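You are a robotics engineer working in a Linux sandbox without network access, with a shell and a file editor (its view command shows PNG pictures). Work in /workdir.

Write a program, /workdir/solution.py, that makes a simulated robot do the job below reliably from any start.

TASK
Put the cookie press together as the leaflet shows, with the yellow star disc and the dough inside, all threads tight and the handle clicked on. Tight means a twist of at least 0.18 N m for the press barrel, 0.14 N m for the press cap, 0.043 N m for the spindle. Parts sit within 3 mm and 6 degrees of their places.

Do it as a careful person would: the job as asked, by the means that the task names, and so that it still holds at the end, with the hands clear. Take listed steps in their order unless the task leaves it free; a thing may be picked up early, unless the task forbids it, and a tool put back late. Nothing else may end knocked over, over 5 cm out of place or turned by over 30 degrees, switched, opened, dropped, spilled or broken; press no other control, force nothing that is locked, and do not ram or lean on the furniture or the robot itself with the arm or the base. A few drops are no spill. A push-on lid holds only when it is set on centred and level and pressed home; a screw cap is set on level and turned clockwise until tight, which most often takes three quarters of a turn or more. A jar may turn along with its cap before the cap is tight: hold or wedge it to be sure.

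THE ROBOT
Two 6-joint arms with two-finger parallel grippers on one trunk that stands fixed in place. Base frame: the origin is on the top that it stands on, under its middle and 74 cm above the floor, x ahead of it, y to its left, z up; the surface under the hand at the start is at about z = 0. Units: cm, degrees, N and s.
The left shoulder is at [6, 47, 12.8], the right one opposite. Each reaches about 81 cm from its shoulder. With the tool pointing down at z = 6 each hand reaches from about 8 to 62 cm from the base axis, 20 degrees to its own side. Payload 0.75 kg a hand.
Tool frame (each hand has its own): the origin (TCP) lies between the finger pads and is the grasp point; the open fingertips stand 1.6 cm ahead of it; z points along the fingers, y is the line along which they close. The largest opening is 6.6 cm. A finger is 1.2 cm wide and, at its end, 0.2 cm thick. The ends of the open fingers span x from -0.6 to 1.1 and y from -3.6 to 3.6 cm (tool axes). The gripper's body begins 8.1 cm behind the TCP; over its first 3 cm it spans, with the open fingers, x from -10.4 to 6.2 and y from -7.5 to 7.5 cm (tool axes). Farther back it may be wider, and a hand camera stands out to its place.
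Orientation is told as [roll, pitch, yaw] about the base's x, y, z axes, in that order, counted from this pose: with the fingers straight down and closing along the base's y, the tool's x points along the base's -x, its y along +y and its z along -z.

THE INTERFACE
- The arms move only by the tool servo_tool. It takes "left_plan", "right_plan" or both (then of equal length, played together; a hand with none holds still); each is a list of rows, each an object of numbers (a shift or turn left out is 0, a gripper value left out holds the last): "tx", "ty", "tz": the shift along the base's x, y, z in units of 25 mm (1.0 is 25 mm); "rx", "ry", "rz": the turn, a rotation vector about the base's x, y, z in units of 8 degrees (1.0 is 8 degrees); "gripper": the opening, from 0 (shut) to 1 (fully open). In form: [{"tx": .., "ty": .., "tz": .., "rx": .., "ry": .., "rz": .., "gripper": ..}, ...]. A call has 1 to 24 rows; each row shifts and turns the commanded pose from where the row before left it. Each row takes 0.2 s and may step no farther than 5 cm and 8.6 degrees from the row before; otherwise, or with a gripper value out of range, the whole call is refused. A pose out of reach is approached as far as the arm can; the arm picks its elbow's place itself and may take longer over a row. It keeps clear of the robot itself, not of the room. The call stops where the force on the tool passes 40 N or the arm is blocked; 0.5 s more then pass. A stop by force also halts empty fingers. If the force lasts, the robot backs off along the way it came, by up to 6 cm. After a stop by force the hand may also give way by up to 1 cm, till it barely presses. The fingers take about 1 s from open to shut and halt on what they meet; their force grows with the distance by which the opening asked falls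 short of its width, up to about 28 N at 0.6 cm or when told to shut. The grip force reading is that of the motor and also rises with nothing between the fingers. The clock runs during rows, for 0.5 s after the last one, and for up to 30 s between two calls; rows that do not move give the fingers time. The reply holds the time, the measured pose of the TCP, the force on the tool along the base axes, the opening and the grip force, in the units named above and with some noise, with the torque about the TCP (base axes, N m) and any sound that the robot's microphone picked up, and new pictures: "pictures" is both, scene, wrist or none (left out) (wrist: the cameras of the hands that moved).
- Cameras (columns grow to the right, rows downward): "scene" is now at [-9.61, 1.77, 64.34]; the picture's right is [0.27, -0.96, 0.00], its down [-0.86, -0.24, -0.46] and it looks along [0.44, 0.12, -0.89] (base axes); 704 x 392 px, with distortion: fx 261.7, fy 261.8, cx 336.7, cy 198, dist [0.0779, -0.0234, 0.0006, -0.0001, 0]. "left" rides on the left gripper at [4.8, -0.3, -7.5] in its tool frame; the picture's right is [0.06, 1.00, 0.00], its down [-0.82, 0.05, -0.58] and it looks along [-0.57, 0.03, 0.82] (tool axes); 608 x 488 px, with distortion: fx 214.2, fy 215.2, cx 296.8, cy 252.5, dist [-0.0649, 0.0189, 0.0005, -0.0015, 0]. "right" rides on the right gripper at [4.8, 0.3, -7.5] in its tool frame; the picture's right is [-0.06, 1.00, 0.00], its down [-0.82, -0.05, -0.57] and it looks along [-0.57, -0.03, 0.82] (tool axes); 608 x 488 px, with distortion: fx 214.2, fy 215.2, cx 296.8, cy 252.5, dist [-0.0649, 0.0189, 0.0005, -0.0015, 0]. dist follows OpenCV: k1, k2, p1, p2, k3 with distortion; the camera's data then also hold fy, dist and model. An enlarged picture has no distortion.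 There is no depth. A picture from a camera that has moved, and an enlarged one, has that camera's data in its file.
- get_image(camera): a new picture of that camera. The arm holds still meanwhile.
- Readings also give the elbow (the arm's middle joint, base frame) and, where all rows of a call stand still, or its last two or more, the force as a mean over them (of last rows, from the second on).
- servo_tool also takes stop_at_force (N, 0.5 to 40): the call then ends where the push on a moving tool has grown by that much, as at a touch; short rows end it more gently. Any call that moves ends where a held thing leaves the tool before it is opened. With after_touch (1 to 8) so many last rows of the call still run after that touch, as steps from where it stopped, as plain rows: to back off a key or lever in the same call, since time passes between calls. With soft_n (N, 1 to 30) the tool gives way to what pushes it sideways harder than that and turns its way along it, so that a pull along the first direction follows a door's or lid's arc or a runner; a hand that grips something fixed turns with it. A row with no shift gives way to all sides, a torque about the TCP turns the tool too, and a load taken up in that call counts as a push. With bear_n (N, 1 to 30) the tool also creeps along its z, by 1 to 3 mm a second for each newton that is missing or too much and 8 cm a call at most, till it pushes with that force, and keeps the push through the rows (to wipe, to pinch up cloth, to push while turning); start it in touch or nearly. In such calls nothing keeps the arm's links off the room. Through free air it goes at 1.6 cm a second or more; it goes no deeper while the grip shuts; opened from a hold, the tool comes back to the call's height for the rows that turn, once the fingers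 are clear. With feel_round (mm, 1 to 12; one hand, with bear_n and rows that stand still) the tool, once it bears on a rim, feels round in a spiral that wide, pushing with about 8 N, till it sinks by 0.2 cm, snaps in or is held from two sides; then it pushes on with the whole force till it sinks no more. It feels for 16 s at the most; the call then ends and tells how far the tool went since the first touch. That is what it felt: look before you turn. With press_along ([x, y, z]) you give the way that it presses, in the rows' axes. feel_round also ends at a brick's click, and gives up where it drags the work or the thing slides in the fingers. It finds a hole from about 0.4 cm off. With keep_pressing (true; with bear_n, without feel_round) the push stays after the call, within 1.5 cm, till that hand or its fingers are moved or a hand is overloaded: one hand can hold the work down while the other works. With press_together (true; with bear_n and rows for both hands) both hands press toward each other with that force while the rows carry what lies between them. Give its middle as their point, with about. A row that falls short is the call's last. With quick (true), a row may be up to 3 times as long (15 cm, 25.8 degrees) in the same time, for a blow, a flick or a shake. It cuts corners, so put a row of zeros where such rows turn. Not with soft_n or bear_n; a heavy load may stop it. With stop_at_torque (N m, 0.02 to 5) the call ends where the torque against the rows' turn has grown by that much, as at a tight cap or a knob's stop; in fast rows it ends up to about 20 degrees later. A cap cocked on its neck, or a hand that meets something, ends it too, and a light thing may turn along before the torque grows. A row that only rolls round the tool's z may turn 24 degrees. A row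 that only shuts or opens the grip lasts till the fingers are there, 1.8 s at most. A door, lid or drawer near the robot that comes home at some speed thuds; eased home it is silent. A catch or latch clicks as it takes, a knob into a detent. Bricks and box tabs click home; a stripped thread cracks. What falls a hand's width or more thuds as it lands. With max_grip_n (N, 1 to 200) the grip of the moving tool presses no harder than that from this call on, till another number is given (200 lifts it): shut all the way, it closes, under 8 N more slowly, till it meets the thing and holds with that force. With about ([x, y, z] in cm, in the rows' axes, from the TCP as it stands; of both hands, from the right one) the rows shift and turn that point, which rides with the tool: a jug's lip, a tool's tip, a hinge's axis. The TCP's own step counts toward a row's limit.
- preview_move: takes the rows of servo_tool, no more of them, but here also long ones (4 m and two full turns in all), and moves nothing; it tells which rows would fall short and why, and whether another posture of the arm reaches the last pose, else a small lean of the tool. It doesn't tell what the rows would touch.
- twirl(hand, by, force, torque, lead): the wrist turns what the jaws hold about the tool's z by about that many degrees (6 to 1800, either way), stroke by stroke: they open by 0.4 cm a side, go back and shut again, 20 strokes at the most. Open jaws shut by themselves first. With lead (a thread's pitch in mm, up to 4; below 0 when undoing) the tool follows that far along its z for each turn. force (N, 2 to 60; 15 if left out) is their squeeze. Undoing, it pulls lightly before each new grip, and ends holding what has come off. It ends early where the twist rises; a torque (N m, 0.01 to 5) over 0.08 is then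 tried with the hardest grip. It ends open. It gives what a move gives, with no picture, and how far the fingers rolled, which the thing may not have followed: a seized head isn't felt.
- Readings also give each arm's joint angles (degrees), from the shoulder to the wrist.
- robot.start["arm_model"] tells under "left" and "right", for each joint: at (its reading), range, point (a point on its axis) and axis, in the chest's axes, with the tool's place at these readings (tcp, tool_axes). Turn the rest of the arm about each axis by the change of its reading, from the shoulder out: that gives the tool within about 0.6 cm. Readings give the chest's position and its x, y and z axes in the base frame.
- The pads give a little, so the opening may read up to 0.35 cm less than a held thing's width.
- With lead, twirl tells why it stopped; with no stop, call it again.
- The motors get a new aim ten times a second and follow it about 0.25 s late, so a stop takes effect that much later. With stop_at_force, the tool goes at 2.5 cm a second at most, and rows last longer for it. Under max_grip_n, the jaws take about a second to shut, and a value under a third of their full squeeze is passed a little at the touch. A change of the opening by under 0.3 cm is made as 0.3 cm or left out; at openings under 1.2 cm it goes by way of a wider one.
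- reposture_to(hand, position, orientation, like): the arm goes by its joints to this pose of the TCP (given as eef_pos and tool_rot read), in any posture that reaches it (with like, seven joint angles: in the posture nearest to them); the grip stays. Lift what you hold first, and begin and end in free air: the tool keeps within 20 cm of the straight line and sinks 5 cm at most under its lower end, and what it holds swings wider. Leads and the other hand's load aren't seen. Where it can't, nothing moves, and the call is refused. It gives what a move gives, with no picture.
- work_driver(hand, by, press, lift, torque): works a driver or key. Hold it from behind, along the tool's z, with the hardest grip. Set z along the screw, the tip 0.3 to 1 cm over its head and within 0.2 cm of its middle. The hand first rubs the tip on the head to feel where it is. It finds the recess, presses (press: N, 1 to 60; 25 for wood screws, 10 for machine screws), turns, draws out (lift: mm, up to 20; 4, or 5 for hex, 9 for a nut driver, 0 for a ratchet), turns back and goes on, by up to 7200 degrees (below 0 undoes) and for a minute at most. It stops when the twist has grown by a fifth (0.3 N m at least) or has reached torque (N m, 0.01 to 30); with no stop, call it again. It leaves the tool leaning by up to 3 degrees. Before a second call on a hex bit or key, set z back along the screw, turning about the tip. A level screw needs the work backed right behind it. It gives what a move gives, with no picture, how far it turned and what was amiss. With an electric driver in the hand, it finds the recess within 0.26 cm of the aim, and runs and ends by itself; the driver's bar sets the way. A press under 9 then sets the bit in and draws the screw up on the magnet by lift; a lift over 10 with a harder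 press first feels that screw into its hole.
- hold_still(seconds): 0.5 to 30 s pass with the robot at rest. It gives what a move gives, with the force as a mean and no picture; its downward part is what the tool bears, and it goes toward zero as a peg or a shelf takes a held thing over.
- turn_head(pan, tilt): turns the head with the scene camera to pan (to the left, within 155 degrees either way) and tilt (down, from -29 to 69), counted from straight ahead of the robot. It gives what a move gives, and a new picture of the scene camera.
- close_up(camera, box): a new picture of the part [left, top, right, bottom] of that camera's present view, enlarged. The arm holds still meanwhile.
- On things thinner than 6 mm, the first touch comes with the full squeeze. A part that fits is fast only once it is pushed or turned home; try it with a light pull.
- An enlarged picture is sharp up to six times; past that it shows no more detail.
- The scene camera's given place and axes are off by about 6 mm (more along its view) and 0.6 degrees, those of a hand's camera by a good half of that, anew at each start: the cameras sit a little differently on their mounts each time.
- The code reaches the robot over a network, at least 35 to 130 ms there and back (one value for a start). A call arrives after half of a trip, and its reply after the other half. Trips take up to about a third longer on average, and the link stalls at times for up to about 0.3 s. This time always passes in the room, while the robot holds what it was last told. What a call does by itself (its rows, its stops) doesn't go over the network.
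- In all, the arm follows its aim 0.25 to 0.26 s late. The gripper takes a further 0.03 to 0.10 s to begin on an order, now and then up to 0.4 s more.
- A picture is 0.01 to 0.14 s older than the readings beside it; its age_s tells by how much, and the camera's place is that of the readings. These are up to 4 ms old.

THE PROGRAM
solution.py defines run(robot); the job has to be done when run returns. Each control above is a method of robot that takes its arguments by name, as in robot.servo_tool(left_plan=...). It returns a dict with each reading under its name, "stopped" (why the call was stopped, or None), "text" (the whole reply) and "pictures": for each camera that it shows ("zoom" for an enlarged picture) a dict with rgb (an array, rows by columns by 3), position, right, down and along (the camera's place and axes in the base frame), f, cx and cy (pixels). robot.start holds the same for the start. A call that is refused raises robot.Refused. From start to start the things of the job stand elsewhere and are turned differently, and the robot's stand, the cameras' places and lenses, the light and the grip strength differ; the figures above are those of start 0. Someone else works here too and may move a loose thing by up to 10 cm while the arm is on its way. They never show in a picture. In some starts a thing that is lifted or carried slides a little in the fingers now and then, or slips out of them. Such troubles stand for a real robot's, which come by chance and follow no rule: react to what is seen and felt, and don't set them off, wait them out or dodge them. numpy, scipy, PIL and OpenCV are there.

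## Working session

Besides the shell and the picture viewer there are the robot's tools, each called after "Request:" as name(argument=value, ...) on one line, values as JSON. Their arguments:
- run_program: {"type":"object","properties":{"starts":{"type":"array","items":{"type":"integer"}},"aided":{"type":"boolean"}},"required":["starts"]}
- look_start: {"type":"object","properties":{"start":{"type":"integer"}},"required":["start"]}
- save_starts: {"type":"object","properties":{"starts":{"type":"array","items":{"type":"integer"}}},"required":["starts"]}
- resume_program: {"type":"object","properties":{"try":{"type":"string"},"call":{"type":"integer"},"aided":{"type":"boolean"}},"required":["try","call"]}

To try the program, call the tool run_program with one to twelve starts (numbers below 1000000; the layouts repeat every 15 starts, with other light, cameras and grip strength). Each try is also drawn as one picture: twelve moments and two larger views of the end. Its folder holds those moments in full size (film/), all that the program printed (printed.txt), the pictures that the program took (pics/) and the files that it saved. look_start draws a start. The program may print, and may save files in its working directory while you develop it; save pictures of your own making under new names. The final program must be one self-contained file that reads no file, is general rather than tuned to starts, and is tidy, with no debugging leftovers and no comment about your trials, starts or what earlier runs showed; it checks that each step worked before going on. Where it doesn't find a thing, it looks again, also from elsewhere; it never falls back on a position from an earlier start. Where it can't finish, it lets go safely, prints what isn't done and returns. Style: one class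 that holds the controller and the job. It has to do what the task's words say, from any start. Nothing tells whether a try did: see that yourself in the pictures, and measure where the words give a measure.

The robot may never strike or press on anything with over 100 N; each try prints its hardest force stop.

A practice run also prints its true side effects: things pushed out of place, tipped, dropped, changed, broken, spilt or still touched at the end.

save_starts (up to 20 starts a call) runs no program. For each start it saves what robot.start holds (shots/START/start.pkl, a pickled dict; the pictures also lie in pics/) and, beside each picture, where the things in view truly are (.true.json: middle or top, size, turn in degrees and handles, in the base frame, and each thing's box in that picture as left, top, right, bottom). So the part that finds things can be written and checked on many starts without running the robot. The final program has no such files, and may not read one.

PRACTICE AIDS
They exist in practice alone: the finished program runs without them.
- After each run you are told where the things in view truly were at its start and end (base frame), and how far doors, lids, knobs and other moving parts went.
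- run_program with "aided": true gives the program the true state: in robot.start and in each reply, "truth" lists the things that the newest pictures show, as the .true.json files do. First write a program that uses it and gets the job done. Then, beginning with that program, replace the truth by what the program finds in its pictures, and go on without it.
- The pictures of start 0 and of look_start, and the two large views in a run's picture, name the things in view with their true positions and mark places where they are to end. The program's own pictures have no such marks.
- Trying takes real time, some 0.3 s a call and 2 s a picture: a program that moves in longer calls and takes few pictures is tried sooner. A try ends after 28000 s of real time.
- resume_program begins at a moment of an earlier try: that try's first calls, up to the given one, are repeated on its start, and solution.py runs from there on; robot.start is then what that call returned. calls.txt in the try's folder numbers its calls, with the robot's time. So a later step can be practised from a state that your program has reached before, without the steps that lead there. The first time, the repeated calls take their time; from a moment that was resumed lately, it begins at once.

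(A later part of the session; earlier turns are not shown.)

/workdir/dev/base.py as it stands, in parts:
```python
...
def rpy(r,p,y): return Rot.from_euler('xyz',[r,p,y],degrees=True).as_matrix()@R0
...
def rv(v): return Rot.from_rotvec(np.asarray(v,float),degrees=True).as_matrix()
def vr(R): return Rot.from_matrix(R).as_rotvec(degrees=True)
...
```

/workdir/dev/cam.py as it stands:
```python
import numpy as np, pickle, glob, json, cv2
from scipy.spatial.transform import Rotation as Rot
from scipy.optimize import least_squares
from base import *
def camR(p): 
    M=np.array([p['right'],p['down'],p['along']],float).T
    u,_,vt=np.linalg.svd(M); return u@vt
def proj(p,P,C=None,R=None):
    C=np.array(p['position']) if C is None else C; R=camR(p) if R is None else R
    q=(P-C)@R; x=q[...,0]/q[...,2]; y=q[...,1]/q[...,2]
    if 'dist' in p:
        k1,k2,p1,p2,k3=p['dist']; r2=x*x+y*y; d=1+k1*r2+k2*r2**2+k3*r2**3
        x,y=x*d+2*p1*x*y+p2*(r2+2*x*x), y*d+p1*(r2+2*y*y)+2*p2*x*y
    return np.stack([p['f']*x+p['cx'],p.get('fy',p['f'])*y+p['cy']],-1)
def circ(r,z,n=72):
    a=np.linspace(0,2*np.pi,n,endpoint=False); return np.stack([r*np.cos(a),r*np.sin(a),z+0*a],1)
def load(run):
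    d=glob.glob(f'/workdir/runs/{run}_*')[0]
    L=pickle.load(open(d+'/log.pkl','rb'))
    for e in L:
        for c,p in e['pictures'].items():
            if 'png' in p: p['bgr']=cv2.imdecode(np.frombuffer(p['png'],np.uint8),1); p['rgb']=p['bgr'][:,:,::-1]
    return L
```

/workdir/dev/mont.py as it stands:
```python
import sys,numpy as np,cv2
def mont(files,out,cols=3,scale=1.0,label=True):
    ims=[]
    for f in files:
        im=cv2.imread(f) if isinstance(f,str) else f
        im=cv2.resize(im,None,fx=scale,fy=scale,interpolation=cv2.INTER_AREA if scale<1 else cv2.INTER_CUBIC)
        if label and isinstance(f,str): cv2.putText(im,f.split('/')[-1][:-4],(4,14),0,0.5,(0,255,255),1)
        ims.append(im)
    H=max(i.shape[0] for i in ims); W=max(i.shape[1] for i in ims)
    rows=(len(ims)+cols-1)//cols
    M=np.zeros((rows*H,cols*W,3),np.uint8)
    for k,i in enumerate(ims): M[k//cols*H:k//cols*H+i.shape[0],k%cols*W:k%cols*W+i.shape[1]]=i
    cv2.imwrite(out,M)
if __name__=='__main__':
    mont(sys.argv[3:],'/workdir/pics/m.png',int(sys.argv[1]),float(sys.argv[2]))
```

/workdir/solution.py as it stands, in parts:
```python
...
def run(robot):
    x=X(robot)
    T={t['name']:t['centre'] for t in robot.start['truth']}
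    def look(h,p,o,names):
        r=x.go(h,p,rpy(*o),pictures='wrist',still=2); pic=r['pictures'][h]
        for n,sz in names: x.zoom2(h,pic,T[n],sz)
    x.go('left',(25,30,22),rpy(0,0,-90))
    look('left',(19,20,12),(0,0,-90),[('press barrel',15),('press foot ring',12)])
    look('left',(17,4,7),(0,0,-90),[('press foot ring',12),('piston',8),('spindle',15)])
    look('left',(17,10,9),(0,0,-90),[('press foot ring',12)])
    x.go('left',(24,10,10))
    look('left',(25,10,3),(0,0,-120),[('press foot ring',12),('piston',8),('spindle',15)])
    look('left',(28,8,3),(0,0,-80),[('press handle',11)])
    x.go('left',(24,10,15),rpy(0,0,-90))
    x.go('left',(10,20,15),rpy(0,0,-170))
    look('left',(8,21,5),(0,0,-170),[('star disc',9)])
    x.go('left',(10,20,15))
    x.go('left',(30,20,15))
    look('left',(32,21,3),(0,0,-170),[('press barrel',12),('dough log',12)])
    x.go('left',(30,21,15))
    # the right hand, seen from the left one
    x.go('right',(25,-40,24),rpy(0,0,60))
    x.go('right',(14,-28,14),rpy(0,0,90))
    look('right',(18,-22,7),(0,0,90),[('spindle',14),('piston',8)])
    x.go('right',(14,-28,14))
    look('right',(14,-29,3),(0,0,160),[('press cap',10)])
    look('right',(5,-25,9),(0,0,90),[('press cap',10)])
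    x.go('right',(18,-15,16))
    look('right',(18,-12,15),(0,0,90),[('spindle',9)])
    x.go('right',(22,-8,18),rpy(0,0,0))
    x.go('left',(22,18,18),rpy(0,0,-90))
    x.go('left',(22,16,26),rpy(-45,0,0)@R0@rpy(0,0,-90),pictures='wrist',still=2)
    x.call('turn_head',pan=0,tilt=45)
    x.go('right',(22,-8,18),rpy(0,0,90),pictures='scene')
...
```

View /workdir/pics/m0.png

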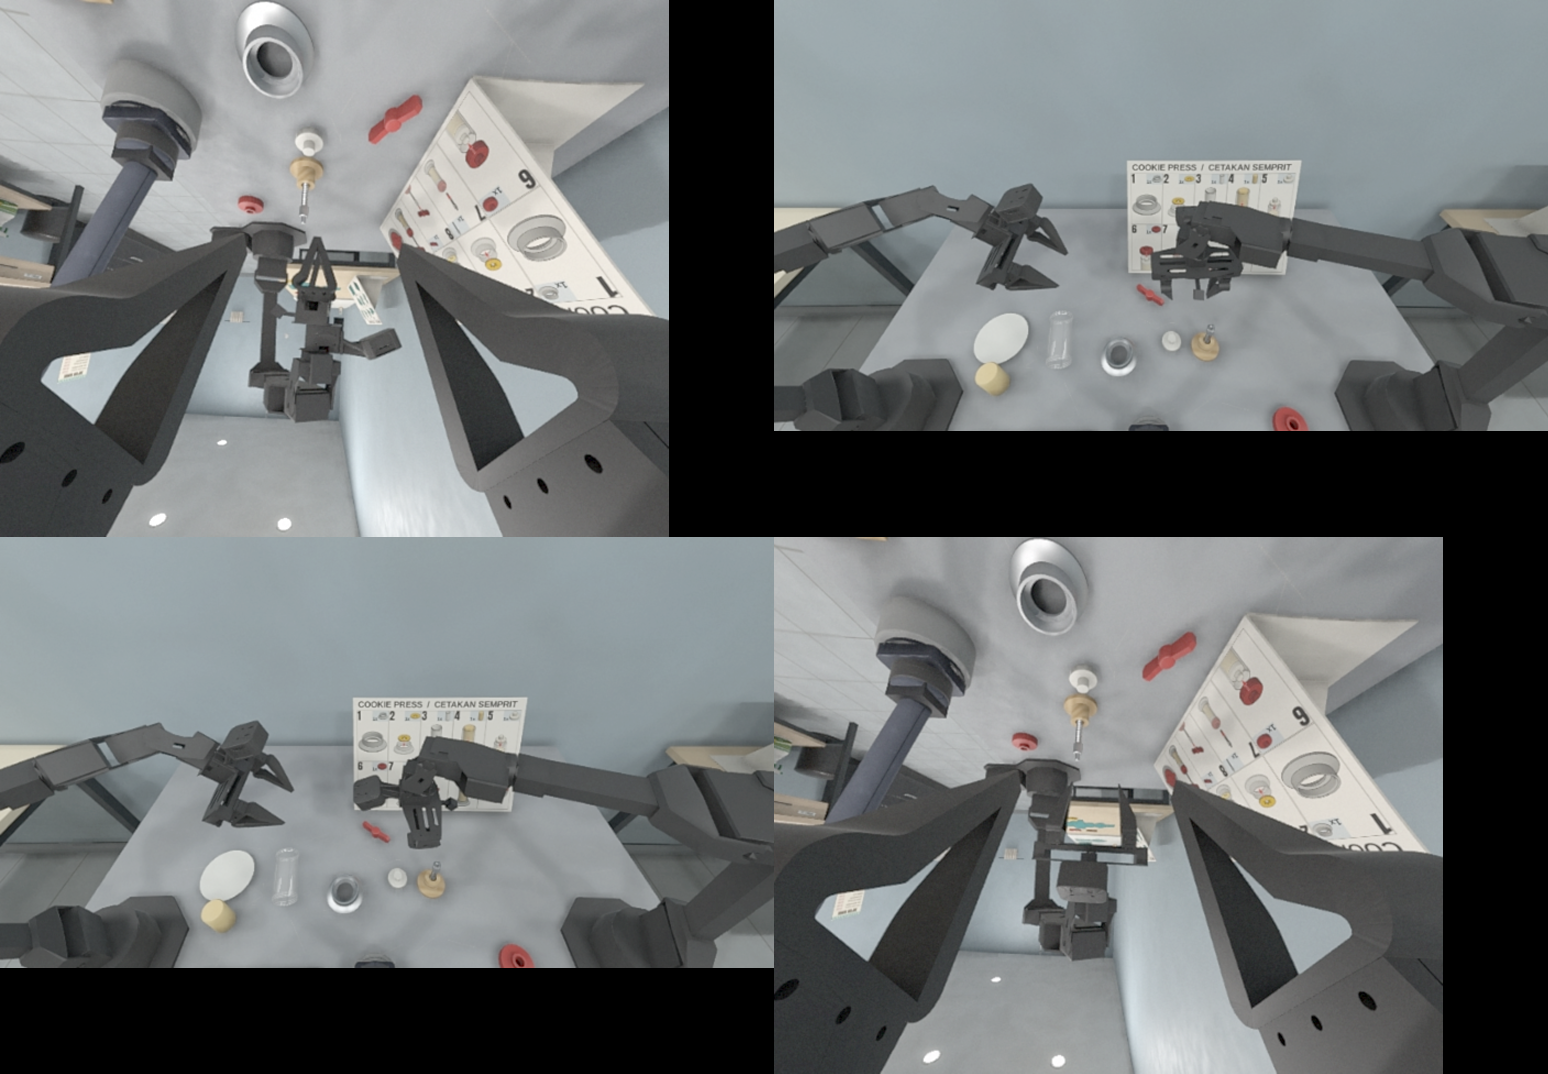

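```bash
cd /workdir/dev; cat > fit0.py <<'EOF'
from cam import *
from scipy import ndimage as ndi
def bil(im,uv):
    sh=uv.shape[:-1]; m=uv.reshape(-1,2).astype(np.float32); n=len(m); W=4096; pad=(-n)%W
    m=np.concatenate([m,np.zeros((pad,2),np.float32)]).reshape(-1,W,2)
    o=cv2.remap(im,m[...,0],m[...,1],cv2.INTER_LINEAR,borderMode=cv2.BORDER_REPLICATE)
    return o.reshape(-1,*im.shape[2:])[:n].reshape(*sh,*im.shape[2:])
def inpoly(prof,r,z):
    ins=np.zeros(r.shape,bool)
    for (r1,z1),(r2,z2) in zip(prof,np.roll(prof,-1,0)):
        if z1!=z2: ins^=((z1>z)!=(z2>z))&(r<(r2-r1)*(z-z1)/(z2-z1)+r1)
    return ins
def hidden(prof,P,C,eps=0.15):
    d=C-P; d/=np.linalg.norm(d,axis=1)[:,None]
    t=eps+np.linspace(0,1,50)**1.5*12
    Q=P[:,None]+t[None,:,None]*d[:,None]
    return inpoly(prof,np.hypot(Q[...,0],Q[...,1])+0.0,Q[...,2]).any(1)
D0=dict(rf=4.0,zf=0.1,zn=1.1,rn=2.9,ri=2.65,zl=1.1,rh=1.9,hr=2.7, pr=2.1,pz=1.2,pk=0.85,ph=2.7, cr=2.92,cz=1.6,cb=1.1,ci=0.7,ch=2.6,
        bz=0.8,br=1.5,bi=0.75,sc0=7.6,sc1=9.6,sr=0.8,sp=0.4,st=10.8,dr=2.45,sa=5.6,sz=0.7)
def shapes(d):
    g=lambda *k:[d[x] for x in k]
    return {
 'press foot ring':([(d['rf'],0),(d['rf'],d['zf']),(d['rn'],d['zn']),(d['rn'],d['hr']),(d['ri'],d['hr']),(2.53,2.5),(2.53,d['zl']),(d['rh'],d['zl']),(d['rh'],0.9),(2.6,0.9),(3.6,0)],[1,2,3,4,7],[2]),
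 'piston':([(d['pr'],0),(d['pr'],d['pz']),(d['pk'],d['pz']),(d['pk'],d['ph']),(0,d['ph']),(0,0)],[0,1,2,3],[0,2]),
 'press cap':([(d['cr'],0),(d['cr'],d['cz']),(d['cb'],d['cz']),(d['cb'],d['ch']),(d['ci'],d['ch']),(d['ci'],0)],[0,1,2,3,4],[0,2]),
 'spindle':([(3,0),(3,d['bz']),(d['br'],d['bz']),(d['br'],3.6),(d['bi'],3.6),(d['bi'],2),(0.58,2),(0.58,d['sc0']),(d['sr'],d['sc0']),(d['sr'],d['sc1']),(d['sp'],d['sc1']),(d['sp'],d['st']),(0,d['st']),(0,0)],[0,1,3,4,8,9,11],[0,2,8,10]),
 'star disc':([(d['dr'],2.2),(d['dr'],2.6),(0,2.6),(0,2.2)],[0,1],[]),
 'flower disc':([(d['dr'],2.2),(d['dr'],2.6),(0,2.6),(0,2.2)],[0,1],[]),
 'ribbon disc':([(d['dr'],2.2),(d['dr'],2.6),(0,2.6),(0,2.2)],[0,1],[]),
 'dough saucer':([(d['sa']-.3,0),(d['sa'],d['sz']),(0,d['sz']),(0,0)],[1],[]),
 'dough log':([(2,0.2),(2,7.0),(0,7.0),(0,0.2)],[],[0]),
}
def pts(shape,C,n=40):
    prof,cs,ws=shape; prof=np.array(prof,float); P=[];T=[]
    a=np.linspace(0,2*np.pi,n,endpoint=False)
    for k in cs:
        r,z=prof[k]; P.append(np.c_[r*np.cos(a),r*np.sin(a),z+0*a]); T.append(np.c_[-np.sin(a),np.cos(a),0*a])
    for k in ws:
        r,z0=prof[k]; z1=prof[k+1][1]; b=np.arctan2(C[1],C[0]); c=np.arccos(min(0.999,r/np.hypot(C[0],C[1])))
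        z=z0+(z1-z0)*np.linspace(.15,.85,6)
        for s in(-1,1): P.append(np.c_[r*np.cos(b+s*c)+0*z,r*np.sin(b+s*c)+0*z,z]); T.append(np.tile([0,0,1.],(6,1)))
    return np.vstack(P),np.vstack(T)
class V:
    def __init__(s,p):
        s.p=p; im=p['rgb'].astype(np.float32); s.lum=im.mean(2); im=np.sqrt(im+8)
        s.im=cv2.GaussianBlur(im,(0,0),0.8)
        s.dark=cv2.dilate(cv2.morphologyEx((s.lum<0.42*np.percentile(s.lum,70)).astype(np.uint8)*(np.ptp(p['rgb'],axis=2)<18).astype(np.uint8),cv2.MORPH_OPEN,np.ones((9,9))),np.ones((9,9))).astype(np.float32)
        if 'dist' not in p: s.dark*=0
        s.H,s.W=s.lum.shape
class Group:
    """pictures from one camera pose"""
    def __init__(s,pics,truth): s.v=[V(p) for p in pics]; s.C0=np.array(pics[0]['position']); s.R0=camR(pics[0]); s.x=np.zeros(6); s.T=truth
    def pose(s,x): return s.C0+x[:3], rv(x[3:])@s.R0
    def model(s,x,d,off=None):
        C,R=s.pose(x); P=[];T=[];O=[]
        for k,(nm,sh) in enumerate(shapes(d).items()):
            if nm not in s.T: continue
            c=np.array([*s.T[nm][:2],0.]); 
            if off is not None: c[:2]+=off[k]
            p,t=pts(sh,C-c); P.append(p+c);T.append(t);O+= [nm]*len(p)
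        return np.vstack(P),np.vstack(T),np.array(O)
    def visible(s,x,d):
        C,R=s.pose(x); P,T,O=s.model(x,d); vis=((P-C)@R[:,2])>3
        for nm,sh in shapes(d).items():
            if nm not in s.T: continue
            c=np.array([*s.T[nm][:2],0.]); pr=np.array(sh[0],float); pr=pr.copy()
            m=(O==nm); vis[m]&=~hidden(pr*[0.99,1],P[m]-c,C-c)
        return vis
    def uvn(s,v,x,d,off=None):
        C,R=s.pose(x); P,T,O=s.model(x,d,off); uv=proj(v.p,P,C,R); t=proj(v.p,P+0.01*T,C,R)-uv; t/=np.linalg.norm(t,axis=1)[:,None]+1e-12
        q=(P-C)@R; ok=(np.hypot(q[:,0],q[:,1])<2*q[:,2])&(uv[:,0]>4)&(uv[:,0]<v.W-5)&(uv[:,1]>4)&(uv[:,1]<v.H-5)
        return uv,np.c_[-t[:,1],t[:,0]],ok
    def coarse(s,d):
        v=s.v[0]; vis=s.visible(s.x,d); best=[]
        g=cv2.GaussianBlur(v.im,(0,0),1.2); gx=cv2.Sobel(g,-1,1,0)/8; gy=cv2.Sobel(g,-1,0,1)/8
        gx*=(1-v.dark)[...,None]; gy*=(1-v.dark)[...,None]
        C,R=s.pose(s.x); P,T,O=s.model(s.x,d); uv,n,ok=s.uvn(v,s.x,d); m=vis&ok; P=P[m][::2]; n=n[m][::2]
        def sc(x):
            C,R=s.pose(x); uv=proj(v.p,P,C,R)
            return np.minimum(np.linalg.norm(bil(gx,uv)*n[:,:1]+bil(gy,uv)*n[:,1:],axis=1),0.5).sum()
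        rng=np.random.default_rng(0); sig=np.array([.5,.5,.5,2.5,2.5,2.5]); mu=s.x.copy()
        X=mu+rng.normal(size=(1500,6))*sig
        for it in range(10):
            S=np.array([sc(x) for x in X]); E=X[np.argsort(-S)[:15]]
            sig=sig*0.7; X=np.vstack([E,np.repeat(E,20,0)+rng.normal(size=(300,6))*sig*0.5])
        s.x=E[0]
    def match(s,d,reach,off=None):
        vis=s.visible(s.x,d); M=[]
        for v in s.v:
            uv,n,ok=s.uvn(v,s.x,d,off); r=reach*(1 if 'dist' in v.p else (v.p['f']/214)**0.7)
            ok&=vis&(bil(v.dark,uv)<0.1); idx=np.nonzero(ok)[0]
            if len(idx)==0: M.append((idx,uv[idx],n[idx],np.zeros(0))); continue
            k=np.arange(-np.ceil(r)-1,np.ceil(r)+1.01,0.5); q=uv[idx,None]+k[None,:,None]*n[idx,None]
            pr=bil(v.im,q); G=np.linalg.norm(pr[:,2:]-pr[:,:-2],axis=2); k=k[1:-1]
            pk=np.zeros_like(G); pk[:,1:-1]=(G[:,1:-1]>=G[:,2:])&(G[:,1:-1]>=G[:,:-2])
            W=pk*np.minimum(G,1.0)*np.exp(-.5*(k/(0.6*r))**2); j=np.clip(W.argmax(1),1,len(k)-2); i=np.arange(len(idx))
            a,b,c=G[i,j-1],G[i,j],G[i,j+1]; o=k[j]+0.5*np.clip(0.5*(a-c)/(a-2*b+c-1e-9),-1,1)
            w=np.minimum(b/0.5,1)*(W[i,j]>0.1)
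            M.append((idx,uv[idx]+o[:,None]*n[idx],n[idx],w))
        s.M=M
    def res(s,x,d,off=None):
        C,R=s.pose(x); P,T,O=s.model(x,d,off)
        return np.concatenate([((proj(v.p,P[idx],C,R)-uv)*n).sum(1)*w for v,(idx,uv,n,w) in zip(s.v,s.M)])
    def refine(s,d,off=None,reaches=(5,4,3,2,2)):
        for r in reaches:
            s.match(d,r,off); o=least_squares(lambda x:s.res(x,d,off),s.x,loss='cauchy',f_scale=0.7,max_nfev=10); s.x=o.x
        s.rms=np.median(np.abs(o.fun[o.fun!=0])); s.n=(o.fun!=0).sum(); s.sd=np.sqrt(np.diag(np.linalg.pinv(o.jac.T@o.jac)))*0.5
    def draw(s,k,d,off=None):
        v=s.v[k]; uv,n,ok=s.uvn(v,s.x,d,off); im=v.p['bgr'].copy()
        for u in uv[ok&s.visible(s.x,d)]: cv2.circle(im,(int(round(u[0]*16)),int(round(u[1]*16))),12,(0,255,0),-1,cv2.LINE_AA,4)
        return im
def truth(L):
    T={}
    for e in L:
        for t in e.get('truth',[]): T[t['name']]=t['centre']
    return T
def groups(L):
    T=truth(L); G=[]
    for i,e in enumerate(L):
        for c,p in e['pictures'].items():
            if c=='zoom': G[-1][2].append(p)
            elif i>0: G.append((i,c,[p]))
    return [(i,c,Group(p,T)) for i,c,p in G]
EOF
cat > a1.py <<'EOF'
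from fit0 import *
from mont import mont
L=load('004'); G=[g for g in groups(L) if len(g[2].v)>1]
d=dict(D0)
for i,c,g in G:
    g.coarse(d); g.refine(d); print(i,c,g.x,g.sd,'%.2f'%g.rms,g.n)
pickle.dump([g.x for i,c,g in G],open('x4.pkl','wb'))
mont([g.draw(0,d) for i,c,g in G],'../pics/m0.png',4,0.7)
EOF
time python3 a1.py
```

```text
2 left [ 0.34  0.5  -0.    0.32 -0.26 -1.39] [0.02 0.01 0.01 0.02 0.04 0.02] 0.44 1004
5 left [ 0.33  0.46  0.05  0.23 -0.38 -1.42] [0.01 0.   0.01 0.02 0.02 0.01] 0.68 1446
9 left [ 0.31  0.47 -0.01  0.13 -0.43 -1.34] [0.01 0.   0.01 0.02 0.04 0.02] 0.47 871
12 left [ 0.51  0.35  0.15  0.58 -0.04 -1.47] [0.01 0.01 0.01 0.01 0.02 0.01] 0.67 1288
16 left [-0.1   0.42  0.24  0.37 -1.82 -1.29] [0.08 0.03 0.07 0.1  0.37 0.13] 0.33 112
20 left [ 0.53  0.04  0.03  0.19 -0.41 -1.61] [0.01 0.01 0.01 0.05 0.04 0.03] 0.42 237
24 left [ 1.85 -0.34  0.59 -2.26  1.59 -2.64] [0.02 0.03 0.02 0.03 0.03 0.05] 0.81 475
30 right [ 0.24  0.41 -0.08 -0.08 -1.63  2.81] [0.   0.   0.   0.01 0.01 0.01] 0.61 1728
34 right [ 0.72  0.97 -0.5   2.02  0.87  4.33] [0.03 0.04 0.03 0.13 0.09 0.09] 0.71 390
36 right [ 0.62  0.3  -0.98 -5.2  -0.23 -9.78] [0.02 0.01 0.02 0.04 0.07 0.03] 0.37 570
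39 right [ 0.15  0.49 -0.08 -0.05 -1.65  2.61] [0.   0.   0.01 0.01 0.02 0.02] 0.51 1046
real	0m15.750s
user	0m14.882s
sys	0m0.485s
```

View /workdir/pics/m0.png

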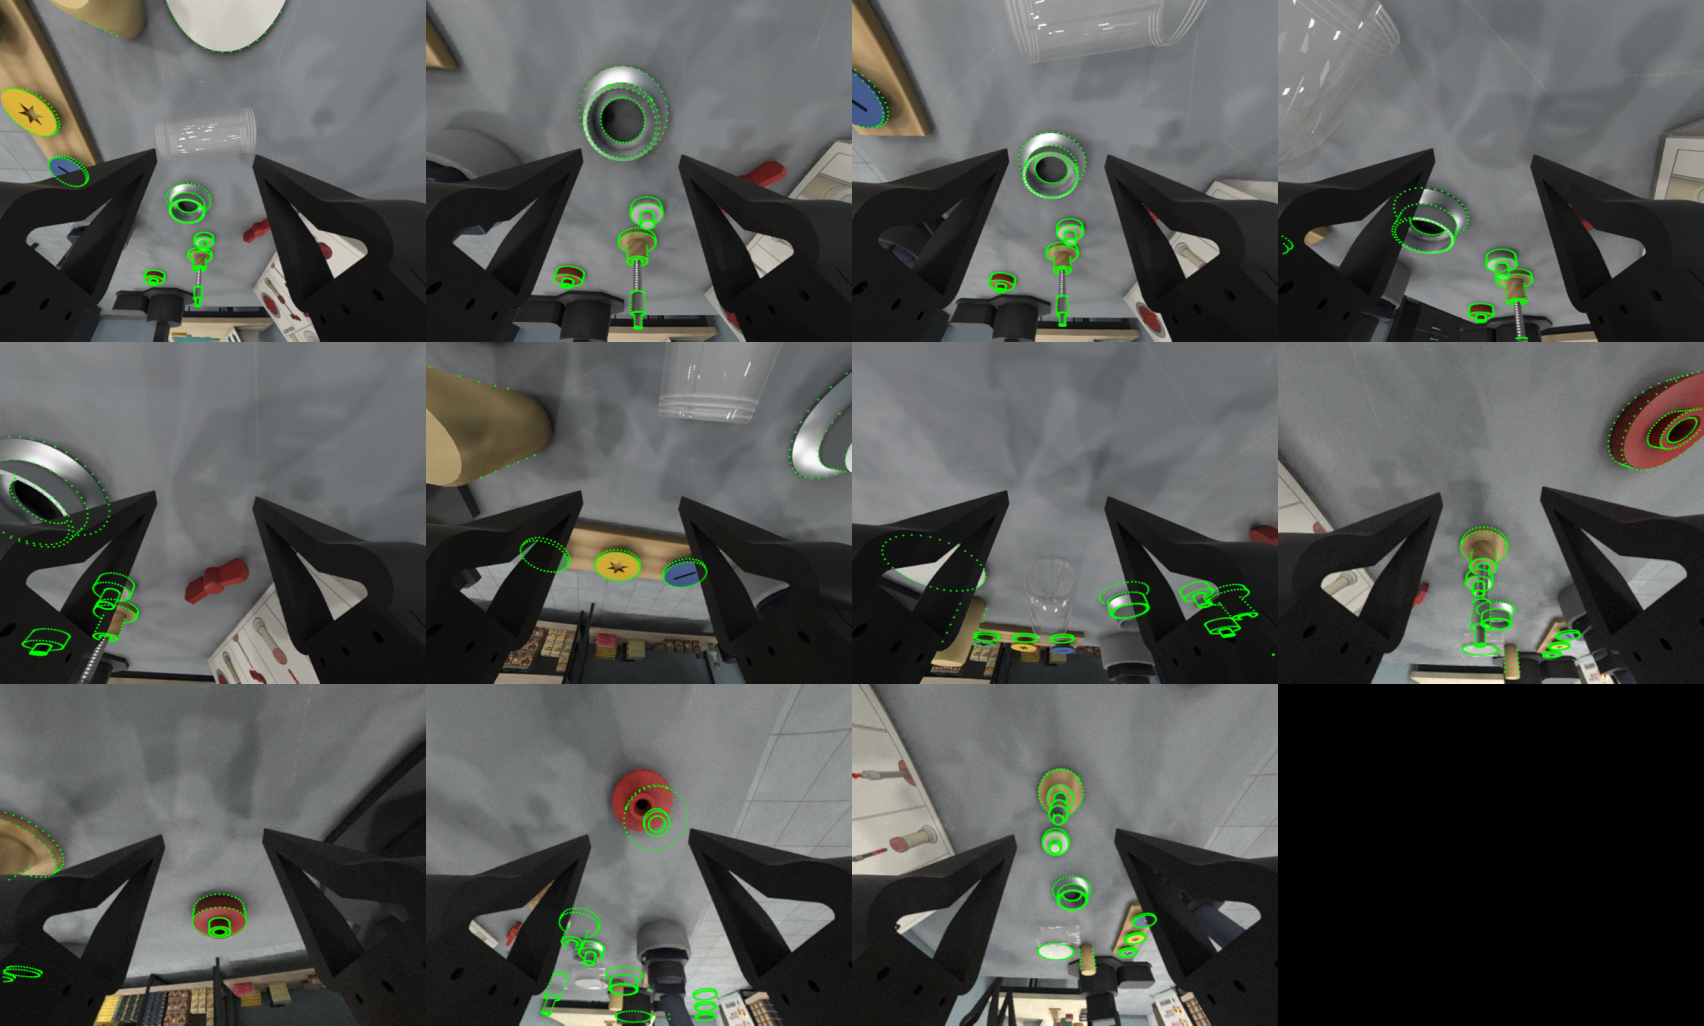

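```bash
cd /workdir/dev; cat > a2.py <<'EOF'
from fit0 import *
from mont import mont
L=load('004'); G=[g for g in groups(L) if len(g[2].v)>1]
X=pickle.load(open('x4.pkl','rb')); X[9]=X[10].copy(); X[8]=X[7].copy(); X[6]=X[5].copy(); X[4]=X[2].copy()
d=dict(D0); keys=[k for k in d if k not in('hr','dr','st')]
for (i,c,g),x in zip(G,X): g.x=x; g.refine(d,None,(7,6,5,4,3))
G=[g for g in G if g[0] not in(16,24)]
ns=len(shapes(d)); off=np.zeros((ns,2))
from scipy.sparse import lil_matrix
for it,r in enumerate((3,3,2,2,1.5,1.5)):
    for i,c,g in G: g.match(d,r,off)
    def unpack(z):
        dd=dict(d); dd.update(zip(keys,z[:len(keys)])); o=z[len(keys):len(keys)+2*ns].reshape(ns,2); return dd,o,z[len(keys)+2*ns:].reshape(-1,6)
    def f(z):
        dd,o,xs=unpack(z)
        return np.concatenate([g.res(x,dd,o) for (i,c,g),x in zip(G,xs)]+[o.ravel()*60,(z[:len(keys)]-[D0[k] for k in keys])*3])
    z=np.r_[[d[k] for k in keys],off.ravel(),np.concatenate([g.x for i,c,g in G])]
    o=least_squares(f,z,loss='cauchy',f_scale=0.7,max_nfev=4); d,off,xs=unpack(o.x)
    for (i,c,g),x in zip(G,xs): g.x=x
    print(np.median(np.abs(o.fun[o.fun!=0])))
print({k:round(float(v),3) for k,v in d.items()}); print(off.T)
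for i,c,g in G: print(i,c,g.x)
pickle.dump((d,off),open('dims.pkl','wb'))
D={i:g for i,c,g in G}
mont([D[i].draw(k,d,off) for i,k in((5,1),(9,1),(5,3),(12,2),(34,1),(39,1))],'../pics/m0.png',3,0.9)
EOF
time python3 a2.py
```

```text
0.5153476317785493
0.4367727676488988
0.36815521251834077
0.3512093886273597
0.3412201179603474
0.34540678694624793
{'rf': 4.004, 'zf': 0.29, 'zn': 1.106, 'rn': 2.956, 'ri': 2.672, 'zl': 1.107, 'rh': 1.833, 'hr': 2.7, 'pr': 2.081, 'pz': 1.17, 'pk': 0.877, 'ph': 2.675, 'cr': 2.858, 'cz': 1.665, 'cb': 1.194, 'ci': 0.808, 'ch': 2.604, 'bz': 0.749, 'br': 1.606, 'bi': 0.83, 'sc0': 7.583, 'sc1': 9.578, 'sr': 0.791, 'sp': 0.399, 'st': 10.8, 'dr': 2.45, 'sa': 5.603, 'sz': 0.681}
[[ 0.02 -0.02 -0.11  0.    0.   -0.   -0.08  0.03  0.01]
 [-0.03  0.   -0.1  -0.1   0.   -0.02  0.    0.01  0.  ]]
2 left [ 0.38  0.54 -0.05  0.22 -0.11 -1.42]
5 left [ 0.41  0.47  0.07  0.24 -0.12 -1.53]
9 left [ 0.41  0.5   0.04  0.16 -0.16 -1.44]
12 left [ 0.53  0.27  0.04  0.41  0.   -1.63]
20 left [ 0.55  0.06 -0.01  0.07 -0.25 -1.63]
30 right [ 0.23  0.28 -0.09 -0.04 -1.59  2.78]
34 right [-0.05  0.83 -0.24 -0.7  -0.44  2.19]
36 right [-0.02  0.35 -0.15  0.37 -1.61  2.82]
39 right [ 0.16  0.38 -0.06 -0.   -1.62  2.61]
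real	0m39.539s
user	0m39.648s
sys	0m0.536s
```

View /workdir/pics/m0.png

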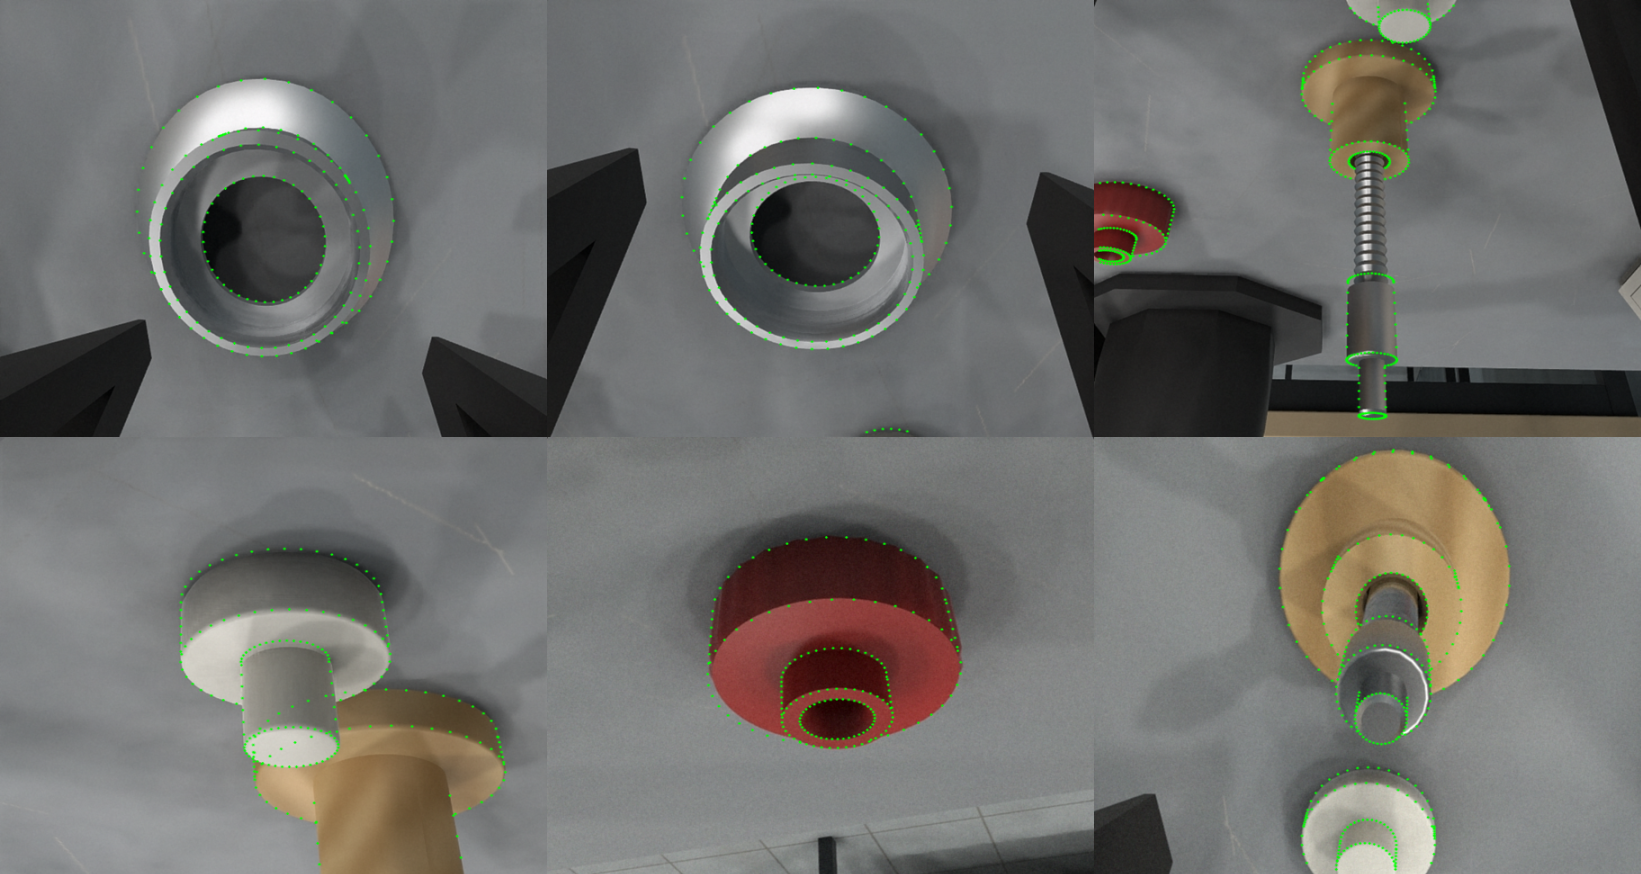

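```bash
cd /workdir/dev; cat > a3.py <<'EOF'
from fit0 import *
from mont import mont
L=load('003'); d,off=pickle.load(open('dims.pkl','rb'))
files=sorted(glob.glob('../runs/003_start0/pics/*.png'))[3:]; k=0
for e in L[1:]:
    for c,p in e['pictures'].items():
        p['bgr']=cv2.imread(files[k]); p['rgb']=p['bgr'][:,:,::-1]; assert c in files[k]; k+=1
G=groups(L); out=[]
for i,c,g in G:
    g.x=np.array({'left':[.4,.4,0,.2,-.1,-1.5],'right':[.2,.3,-.1,0,-1.6,2.7],'scene':[0,0,0,0,0,0.]}[c])
    g.coarse(d); g.refine(d,off); print(i,c,g.x,g.sd,'%.2f'%g.rms,g.n)
    out.append((c,L[i].get(c+'_joint angles'),L[i].get(c+'_eef_pos'),L[i].get(c+'_tool_rot'),g.C0,g.R0,g.x,g.sd,g.rms,L[i].get(c+'_wrist_torque')))
pickle.dump((L[0]['arm_model'],out),open('x3.pkl','wb'))
EOF
time python3 a3.py
```

```text
1 left [ 0.56  0.5  -0.19  0.32  0.29 -1.32] [0.03 0.02 0.03 0.03 0.06 0.02] 0.33 869
2 left [ 0.49  0.52 -0.03  0.21 -0.04 -1.41] [0.02 0.01 0.02 0.02 0.05 0.02] 0.32 849
3 left [ 2.21  0.94 -0.04  0.11  4.65 -0.3 ] [0.06 0.04 0.04 0.07 0.13 0.05] 0.46 121
4 left [-0.03  0.46  0.01  0.18 -0.17 -1.46] [0.06 0.02 0.03 0.03 0.17 0.02] 0.25 421
5 left [ 0.57  0.27  0.03  0.24 -0.26 -1.31] [0.03 0.02 0.02 0.03 0.07 0.02] 0.33 425
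6 left [ 0.48  0.49  0.06  0.21 -0.1  -1.42] [0.02 0.01 0.02 0.03 0.04 0.02] 0.28 770
7 left [ 0.51  0.51  0.07  0.2  -0.09 -1.27] [0.03 0.02 0.02 0.03 0.06 0.02] 0.28 820
8 left [ 0.47  0.51  0.09  0.21 -0.2  -1.4 ] [0.02 0.01 0.02 0.03 0.05 0.02] 0.31 763
9 left [ 0.27  0.63  0.01  0.15 -0.16 -1.39] [0.04 0.02 0.03 0.07 0.11 0.03] 0.23 413
10 left [ 0.55  0.3   0.06  0.26 -0.16 -1.42] [0.02 0.01 0.02 0.03 0.05 0.02] 0.29 759
11 left [ 0.54 -0.04  0.05  0.4  -0.17 -1.45] [0.02 0.02 0.01 0.03 0.05 0.02] 0.25 562
12 left [ 0.48  0.5   0.05  0.2  -0.11 -1.4 ] [0.02 0.01 0.02 0.03 0.04 0.02] 0.30 771
13 left [ 0.12  0.44  0.08  0.24  0.44 -1.49] [0.02 0.01 0.01 0.03 0.05 0.02] 0.27 430
14 left [-0.21  0.11  0.02  0.27 -0.3  -1.48] [0.02 0.02 0.02 0.05 0.05 0.02] 0.24 294
15 left [ 0.34  0.55  0.07  0.24 -0.16 -1.39] [0.03 0.02 0.03 0.08 0.08 0.03] 0.22 573
16 left [ 0.44  0.47  0.15  0.18 -0.29 -1.31] [0.03 0.02 0.01 0.05 0.07 0.02] 0.27 686
17 left [-0.11  0.44  0.03  0.47 -0.44 -1.45] [0.02 0.01 0.02 0.04 0.05 0.02] 0.31 618
18 left [ 0.49  0.52 -0.06  0.22 -0.04 -1.47] [0.02 0.01 0.01 0.02 0.04 0.02] 0.29 824
19 left [ 0.61  0.51 -0.07  0.03 -0.24 -1.46] [0.02 0.01 0.01 0.02 0.05 0.01] 0.32 848
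20 left [-1.34  1.54 -0.16 -3.18 -5.33 -0.88] [0.08 0.03 0.04 0.08 0.17 0.04] 0.50 302
21 left [ 0.56  0.39 -0.12  0.32  0.14 -1.36] [0.02 0.02 0.03 0.03 0.05 0.02] 0.34 707
22 left [ 0.59  0.28 -0.27  0.4   0.49 -1.3 ] [0.05 0.03 0.06 0.05 0.07 0.03] 0.34 756
23 right [ 0.5  -0.14  0.75 -1.64 -1.49  2.45] [0.09 0.02 0.14 0.09 0.13 0.06] 0.39 342
24 right [ 0.24  0.27  0.07 -0.3  -1.7   2.44] [0.03 0.01 0.02 0.02 0.05 0.02] 0.38 938
25 right [ 0.19  0.39 -0.1  -0.12 -1.61  2.46] [0.02 0.01 0.01 0.02 0.05 0.02] 0.37 843
26 right [ 0.05  0.01 -0.13 -0.14 -1.2   2.38] [0.03 0.02 0.03 0.06 0.06 0.02] 0.28 453
27 right [ 0.05  0.68  0.04  0.3  -1.87  2.44] [0.02 0.01 0.02 0.02 0.05 0.02] 0.35 818
28 right [ 0.11  0.41 -0.07  0.02 -1.58  2.36] [0.02 0.02 0.02 0.05 0.05 0.02] 0.33 639
29 right [-0.36  0.9   0.05  0.7  -1.97  2.34] [0.03 0.03 0.02 0.05 0.06 0.03] 0.35 593
30 right [ 0.09  0.37 -0.1   0.06 -1.61  2.38] [0.02 0.02 0.02 0.04 0.05 0.02] 0.29 652
31 right [-0.37 -0.06 -0.17  0.16 -0.76  2.36] [0.03 0.02 0.02 0.05 0.06 0.02] 0.28 556
32 right [ 0.04  0.23 -0.13 -0.05 -1.53  2.34] [0.02 0.02 0.02 0.05 0.04 0.02] 0.29 581
33 right [ 0.07  0.41 -0.2   0.08 -1.58  2.41] [0.05 0.02 0.02 0.05 0.14 0.02] 0.22 347
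34 right [ 0.08  0.41 -0.21  0.14 -1.52  2.18] [0.09 0.03 0.03 0.06 0.19 0.03] 0.27 367
35 right [ 0.04  0.39  0.    0.1  -1.66  2.51] [0.02 0.01 0.01 0.02 0.05 0.02] 0.33 842
36 right [ 0.03  0.59  0.18  0.03 -1.95  2.48] [0.06 0.02 0.04 0.05 0.11 0.03] 0.48 507
37 scene [ 0.29  0.65  0.41 -0.03  0.54  0.04] [0.16 0.11 0.05 0.08 0.14 0.03] 0.29 929
real	0m42.761s
user	0m38.378s
sys	0m0.543s
```

```bash
cd /workdir/dev; cat > a4.py <<'EOF'
from cam import *
AM,out=pickle.load(open('x3.pkl','rb'))
J=[0,1,3,4,5,6]
def fk(m,q):
    R=np.eye(3); t=np.zeros(3); pts=[];axs=[]
    for j in J:
        a=np.array(m['axis'][j]); a=a/np.linalg.norm(a); p=np.array(m['point'][j])
        pts.append(R@p+t); axs.append(R@a)
        Rj=rv(a*(q[j]-m['at'][j])); t=R@(p-Rj@p)+t; R=R@Rj
    off=np.array([0,0,12.8])
    return R@m['tcp']+t+off, R@np.array(m['tool_axes']).T, np.array(pts)+off, np.array(axs)
for h,bad in(('left',(2,19)),('right',(22,))):
    D=[o for k,o in enumerate(out) if o[0]==h and k not in bad]
    A=[];b=[];W=[]
    for c,q,pos,rot,C0,Rc,x,sd,rms,tq in D:
        p,R,pts,axs=fk(AM[h],q); 
        if len(A)<60 and 0: print(p-pos, vr(R@rpy(*rot).T))
        Rt=rpy(*rot); M=np.zeros((6,15))
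        for j in range(6): M[:3,j]=np.cross(axs[j],C0-pts[j])*np.pi/180; M[3:,j]=axs[j]
        M[:3,6:9]=Rt; M[3:,9:12]=Rt
        # gravity sag on shoulder, elbow, wrist
        ms=[(pts[1]*.5+pts[2]*.5,0.8,1),(pts[2]*.4+pts[4]*.6,0.9,2),(pts[4]*.6+np.array(pos)*.4,0.9,4)]
        for k,j in enumerate((1,2,4)):
            tau=sum(np.dot(axs[j],np.cross((c_-pts[j])/100,[0,0,-9.8*m_])) for c_,m_,j0 in ms if j0>=j)
            M[:,12+k]=M[:,j]*tau
        A.append(M);b.append(x);W.append(1/np.hypot(sd*1.5,[.02,.02,.02,.03,.03,.03]))
    A=np.vstack(A);b=np.concatenate(b);W=np.concatenate(W)
    for name,pri in(('offs+mount',[3]*6+[.3]*3+[.35]*3+[1e-6]*3),('+sag',[3]*6+[.3]*3+[.35]*3+[1]*3),('+sag, free mount',[3]*6+[1]*3+[3]*3+[1]*3)):
        pri=np.array(pri); o=least_squares(lambda z:np.r_[(A@z-b)*W,z/pri],np.zeros(15),loss='soft_l1'); z=o.x
        r=(A@z-b).reshape(-1,6); print(h,name,z,'\n   rms',r.std(0),'chi',(r*W.reshape(-1,6)).std(0))
    print(r)
EOF
python3 a4.py
```

```text
left offs+mount [-0.25 -0.19  0.12 -0.33  0.26 -1.6   0.29  0.17  0.04  0.1  -0.06 -0.01 -0.   -0.    0.  ] 
   rms [0.1  0.04 0.1  0.08 0.21 0.05] chi [2.23 1.42 2.23 1.26 2.48 1.14]
left +sag [-0.26  0.01 -0.47 -0.32  0.31 -1.6   0.29  0.17  0.06  0.1  -0.07 -0.01 -0.03  0.13  1.17] 
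   rms [0.1  0.05 0.09 0.06 0.19 0.04] chi [2.24 1.56 2.08 1.13 2.28 1.02]
left +sag, free mount [-0.26  0.01 -0.46 -0.32  0.31 -1.3   0.29  0.19  0.07  0.11 -0.07  0.29 -0.03  0.13  1.17] 
   rms [0.1  0.05 0.09 0.06 0.19 0.04] chi [2.25 1.55 2.08 1.13 2.29 1.02]
[[-0.24  0.01  0.15  0.03 -0.18 -0.02]
 [-0.07 -0.02  0.02  0.07 -0.02 -0.  ]
 [-0.09 -0.01 -0.04  0.03 -0.13  0.04]
 [ 0.02 -0.09 -0.02  0.06  0.17 -0.1 ]
 [ 0.01  0.   -0.   -0.02 -0.02  0.01]
 [-0.03  0.   -0.01 -0.02 -0.01 -0.07]
 [ 0.02 -0.01 -0.03 -0.    0.06 -0.01]
 [ 0.02 -0.02  0.03  0.03 -0.02 -0.02]
 [ 0.05  0.01  0.01 -0.01  0.06  0.01]
 [ 0.    0.01  0.   -0.08  0.05  0.04]
 [ 0.01 -0.01  0.01 -0.01 -0.01 -0.01]
 [-0.22  0.05 -0.06 -0.07 -0.72  0.08]
 [-0.    0.05 -0.01 -0.01 -0.03  0.07]
 [ 0.03  0.03 -0.02 -0.08  0.01 -0.02]
 [ 0.09  0.03 -0.04 -0.03  0.13 -0.05]
 [-0.13  0.01 -0.26 -0.02 -0.32 -0.  ]
 [-0.07 -0.04  0.05  0.03 -0.02  0.03]
 [-0.14 -0.11  0.02  0.17  0.02  0.03]
 [-0.09  0.03  0.15  0.   -0.11 -0.05]
 [-0.28  0.11  0.21 -0.09 -0.2  -0.02]]
right offs+mount [ 0.95  0.14 -0.06 -1.07 -0.94 -1.39 -0.03 -0.25 -0.03  0.33  0.47 -0.    0.    0.    0.  ] 
   rms [0.15 0.06 0.07 0.05 0.08 0.03] chi [2.38 1.65 1.65 0.66 0.81 0.6 ]
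right +sag [ 0.95  0.03  0.03 -1.08 -0.86 -1.39 -0.03 -0.26  0.01  0.32  0.48 -0.    0.01 -0.04  0.15] 
   rms [0.15 0.06 0.06 0.07 0.08 0.03] chi [2.37 1.69 1.4  0.91 0.8  0.61]
right +sag, free mount [ 0.95  0.03  0.04 -1.07 -0.85 -0.52 -0.02 -0.33  0.02  0.32  0.49 -0.87  0.01 -0.04  0.15] 
   rms [0.15 0.06 0.06 0.07 0.08 0.03] chi [2.36 1.69 1.4  0.91 0.8  0.6 ]
[[ 0.19  0.05 -0.07  0.01 -0.01  0.01]
 [ 0.06 -0.01  0.05  0.01 -0.05 -0.  ]
 [ 0.07  0.04  0.02 -0.05 -0.01  0.08]
 [ 0.05  0.01 -0.01 -0.02 -0.03  0.01]
 [-0.05  0.   -0.03 -0.03 -0.03 -0.02]
 [ 0.03 -0.06 -0.02  0.02  0.16 -0.01]
 [-0.04  0.04  0.   -0.07  0.   -0.04]
 [-0.    0.01  0.03 -0.01 -0.02 -0.02]
 [-0.01  0.02  0.   -0.04  0.13  0.02]
 [-0.12  0.    0.07 -0.06  0.01 -0.01]
 [-0.17  0.01  0.08 -0.12 -0.04 -0.02]
 [ 0.25 -0.08 -0.06  0.07  0.12  0.03]
 [ 0.38 -0.17 -0.16  0.18  0.17 -0.02]]
```

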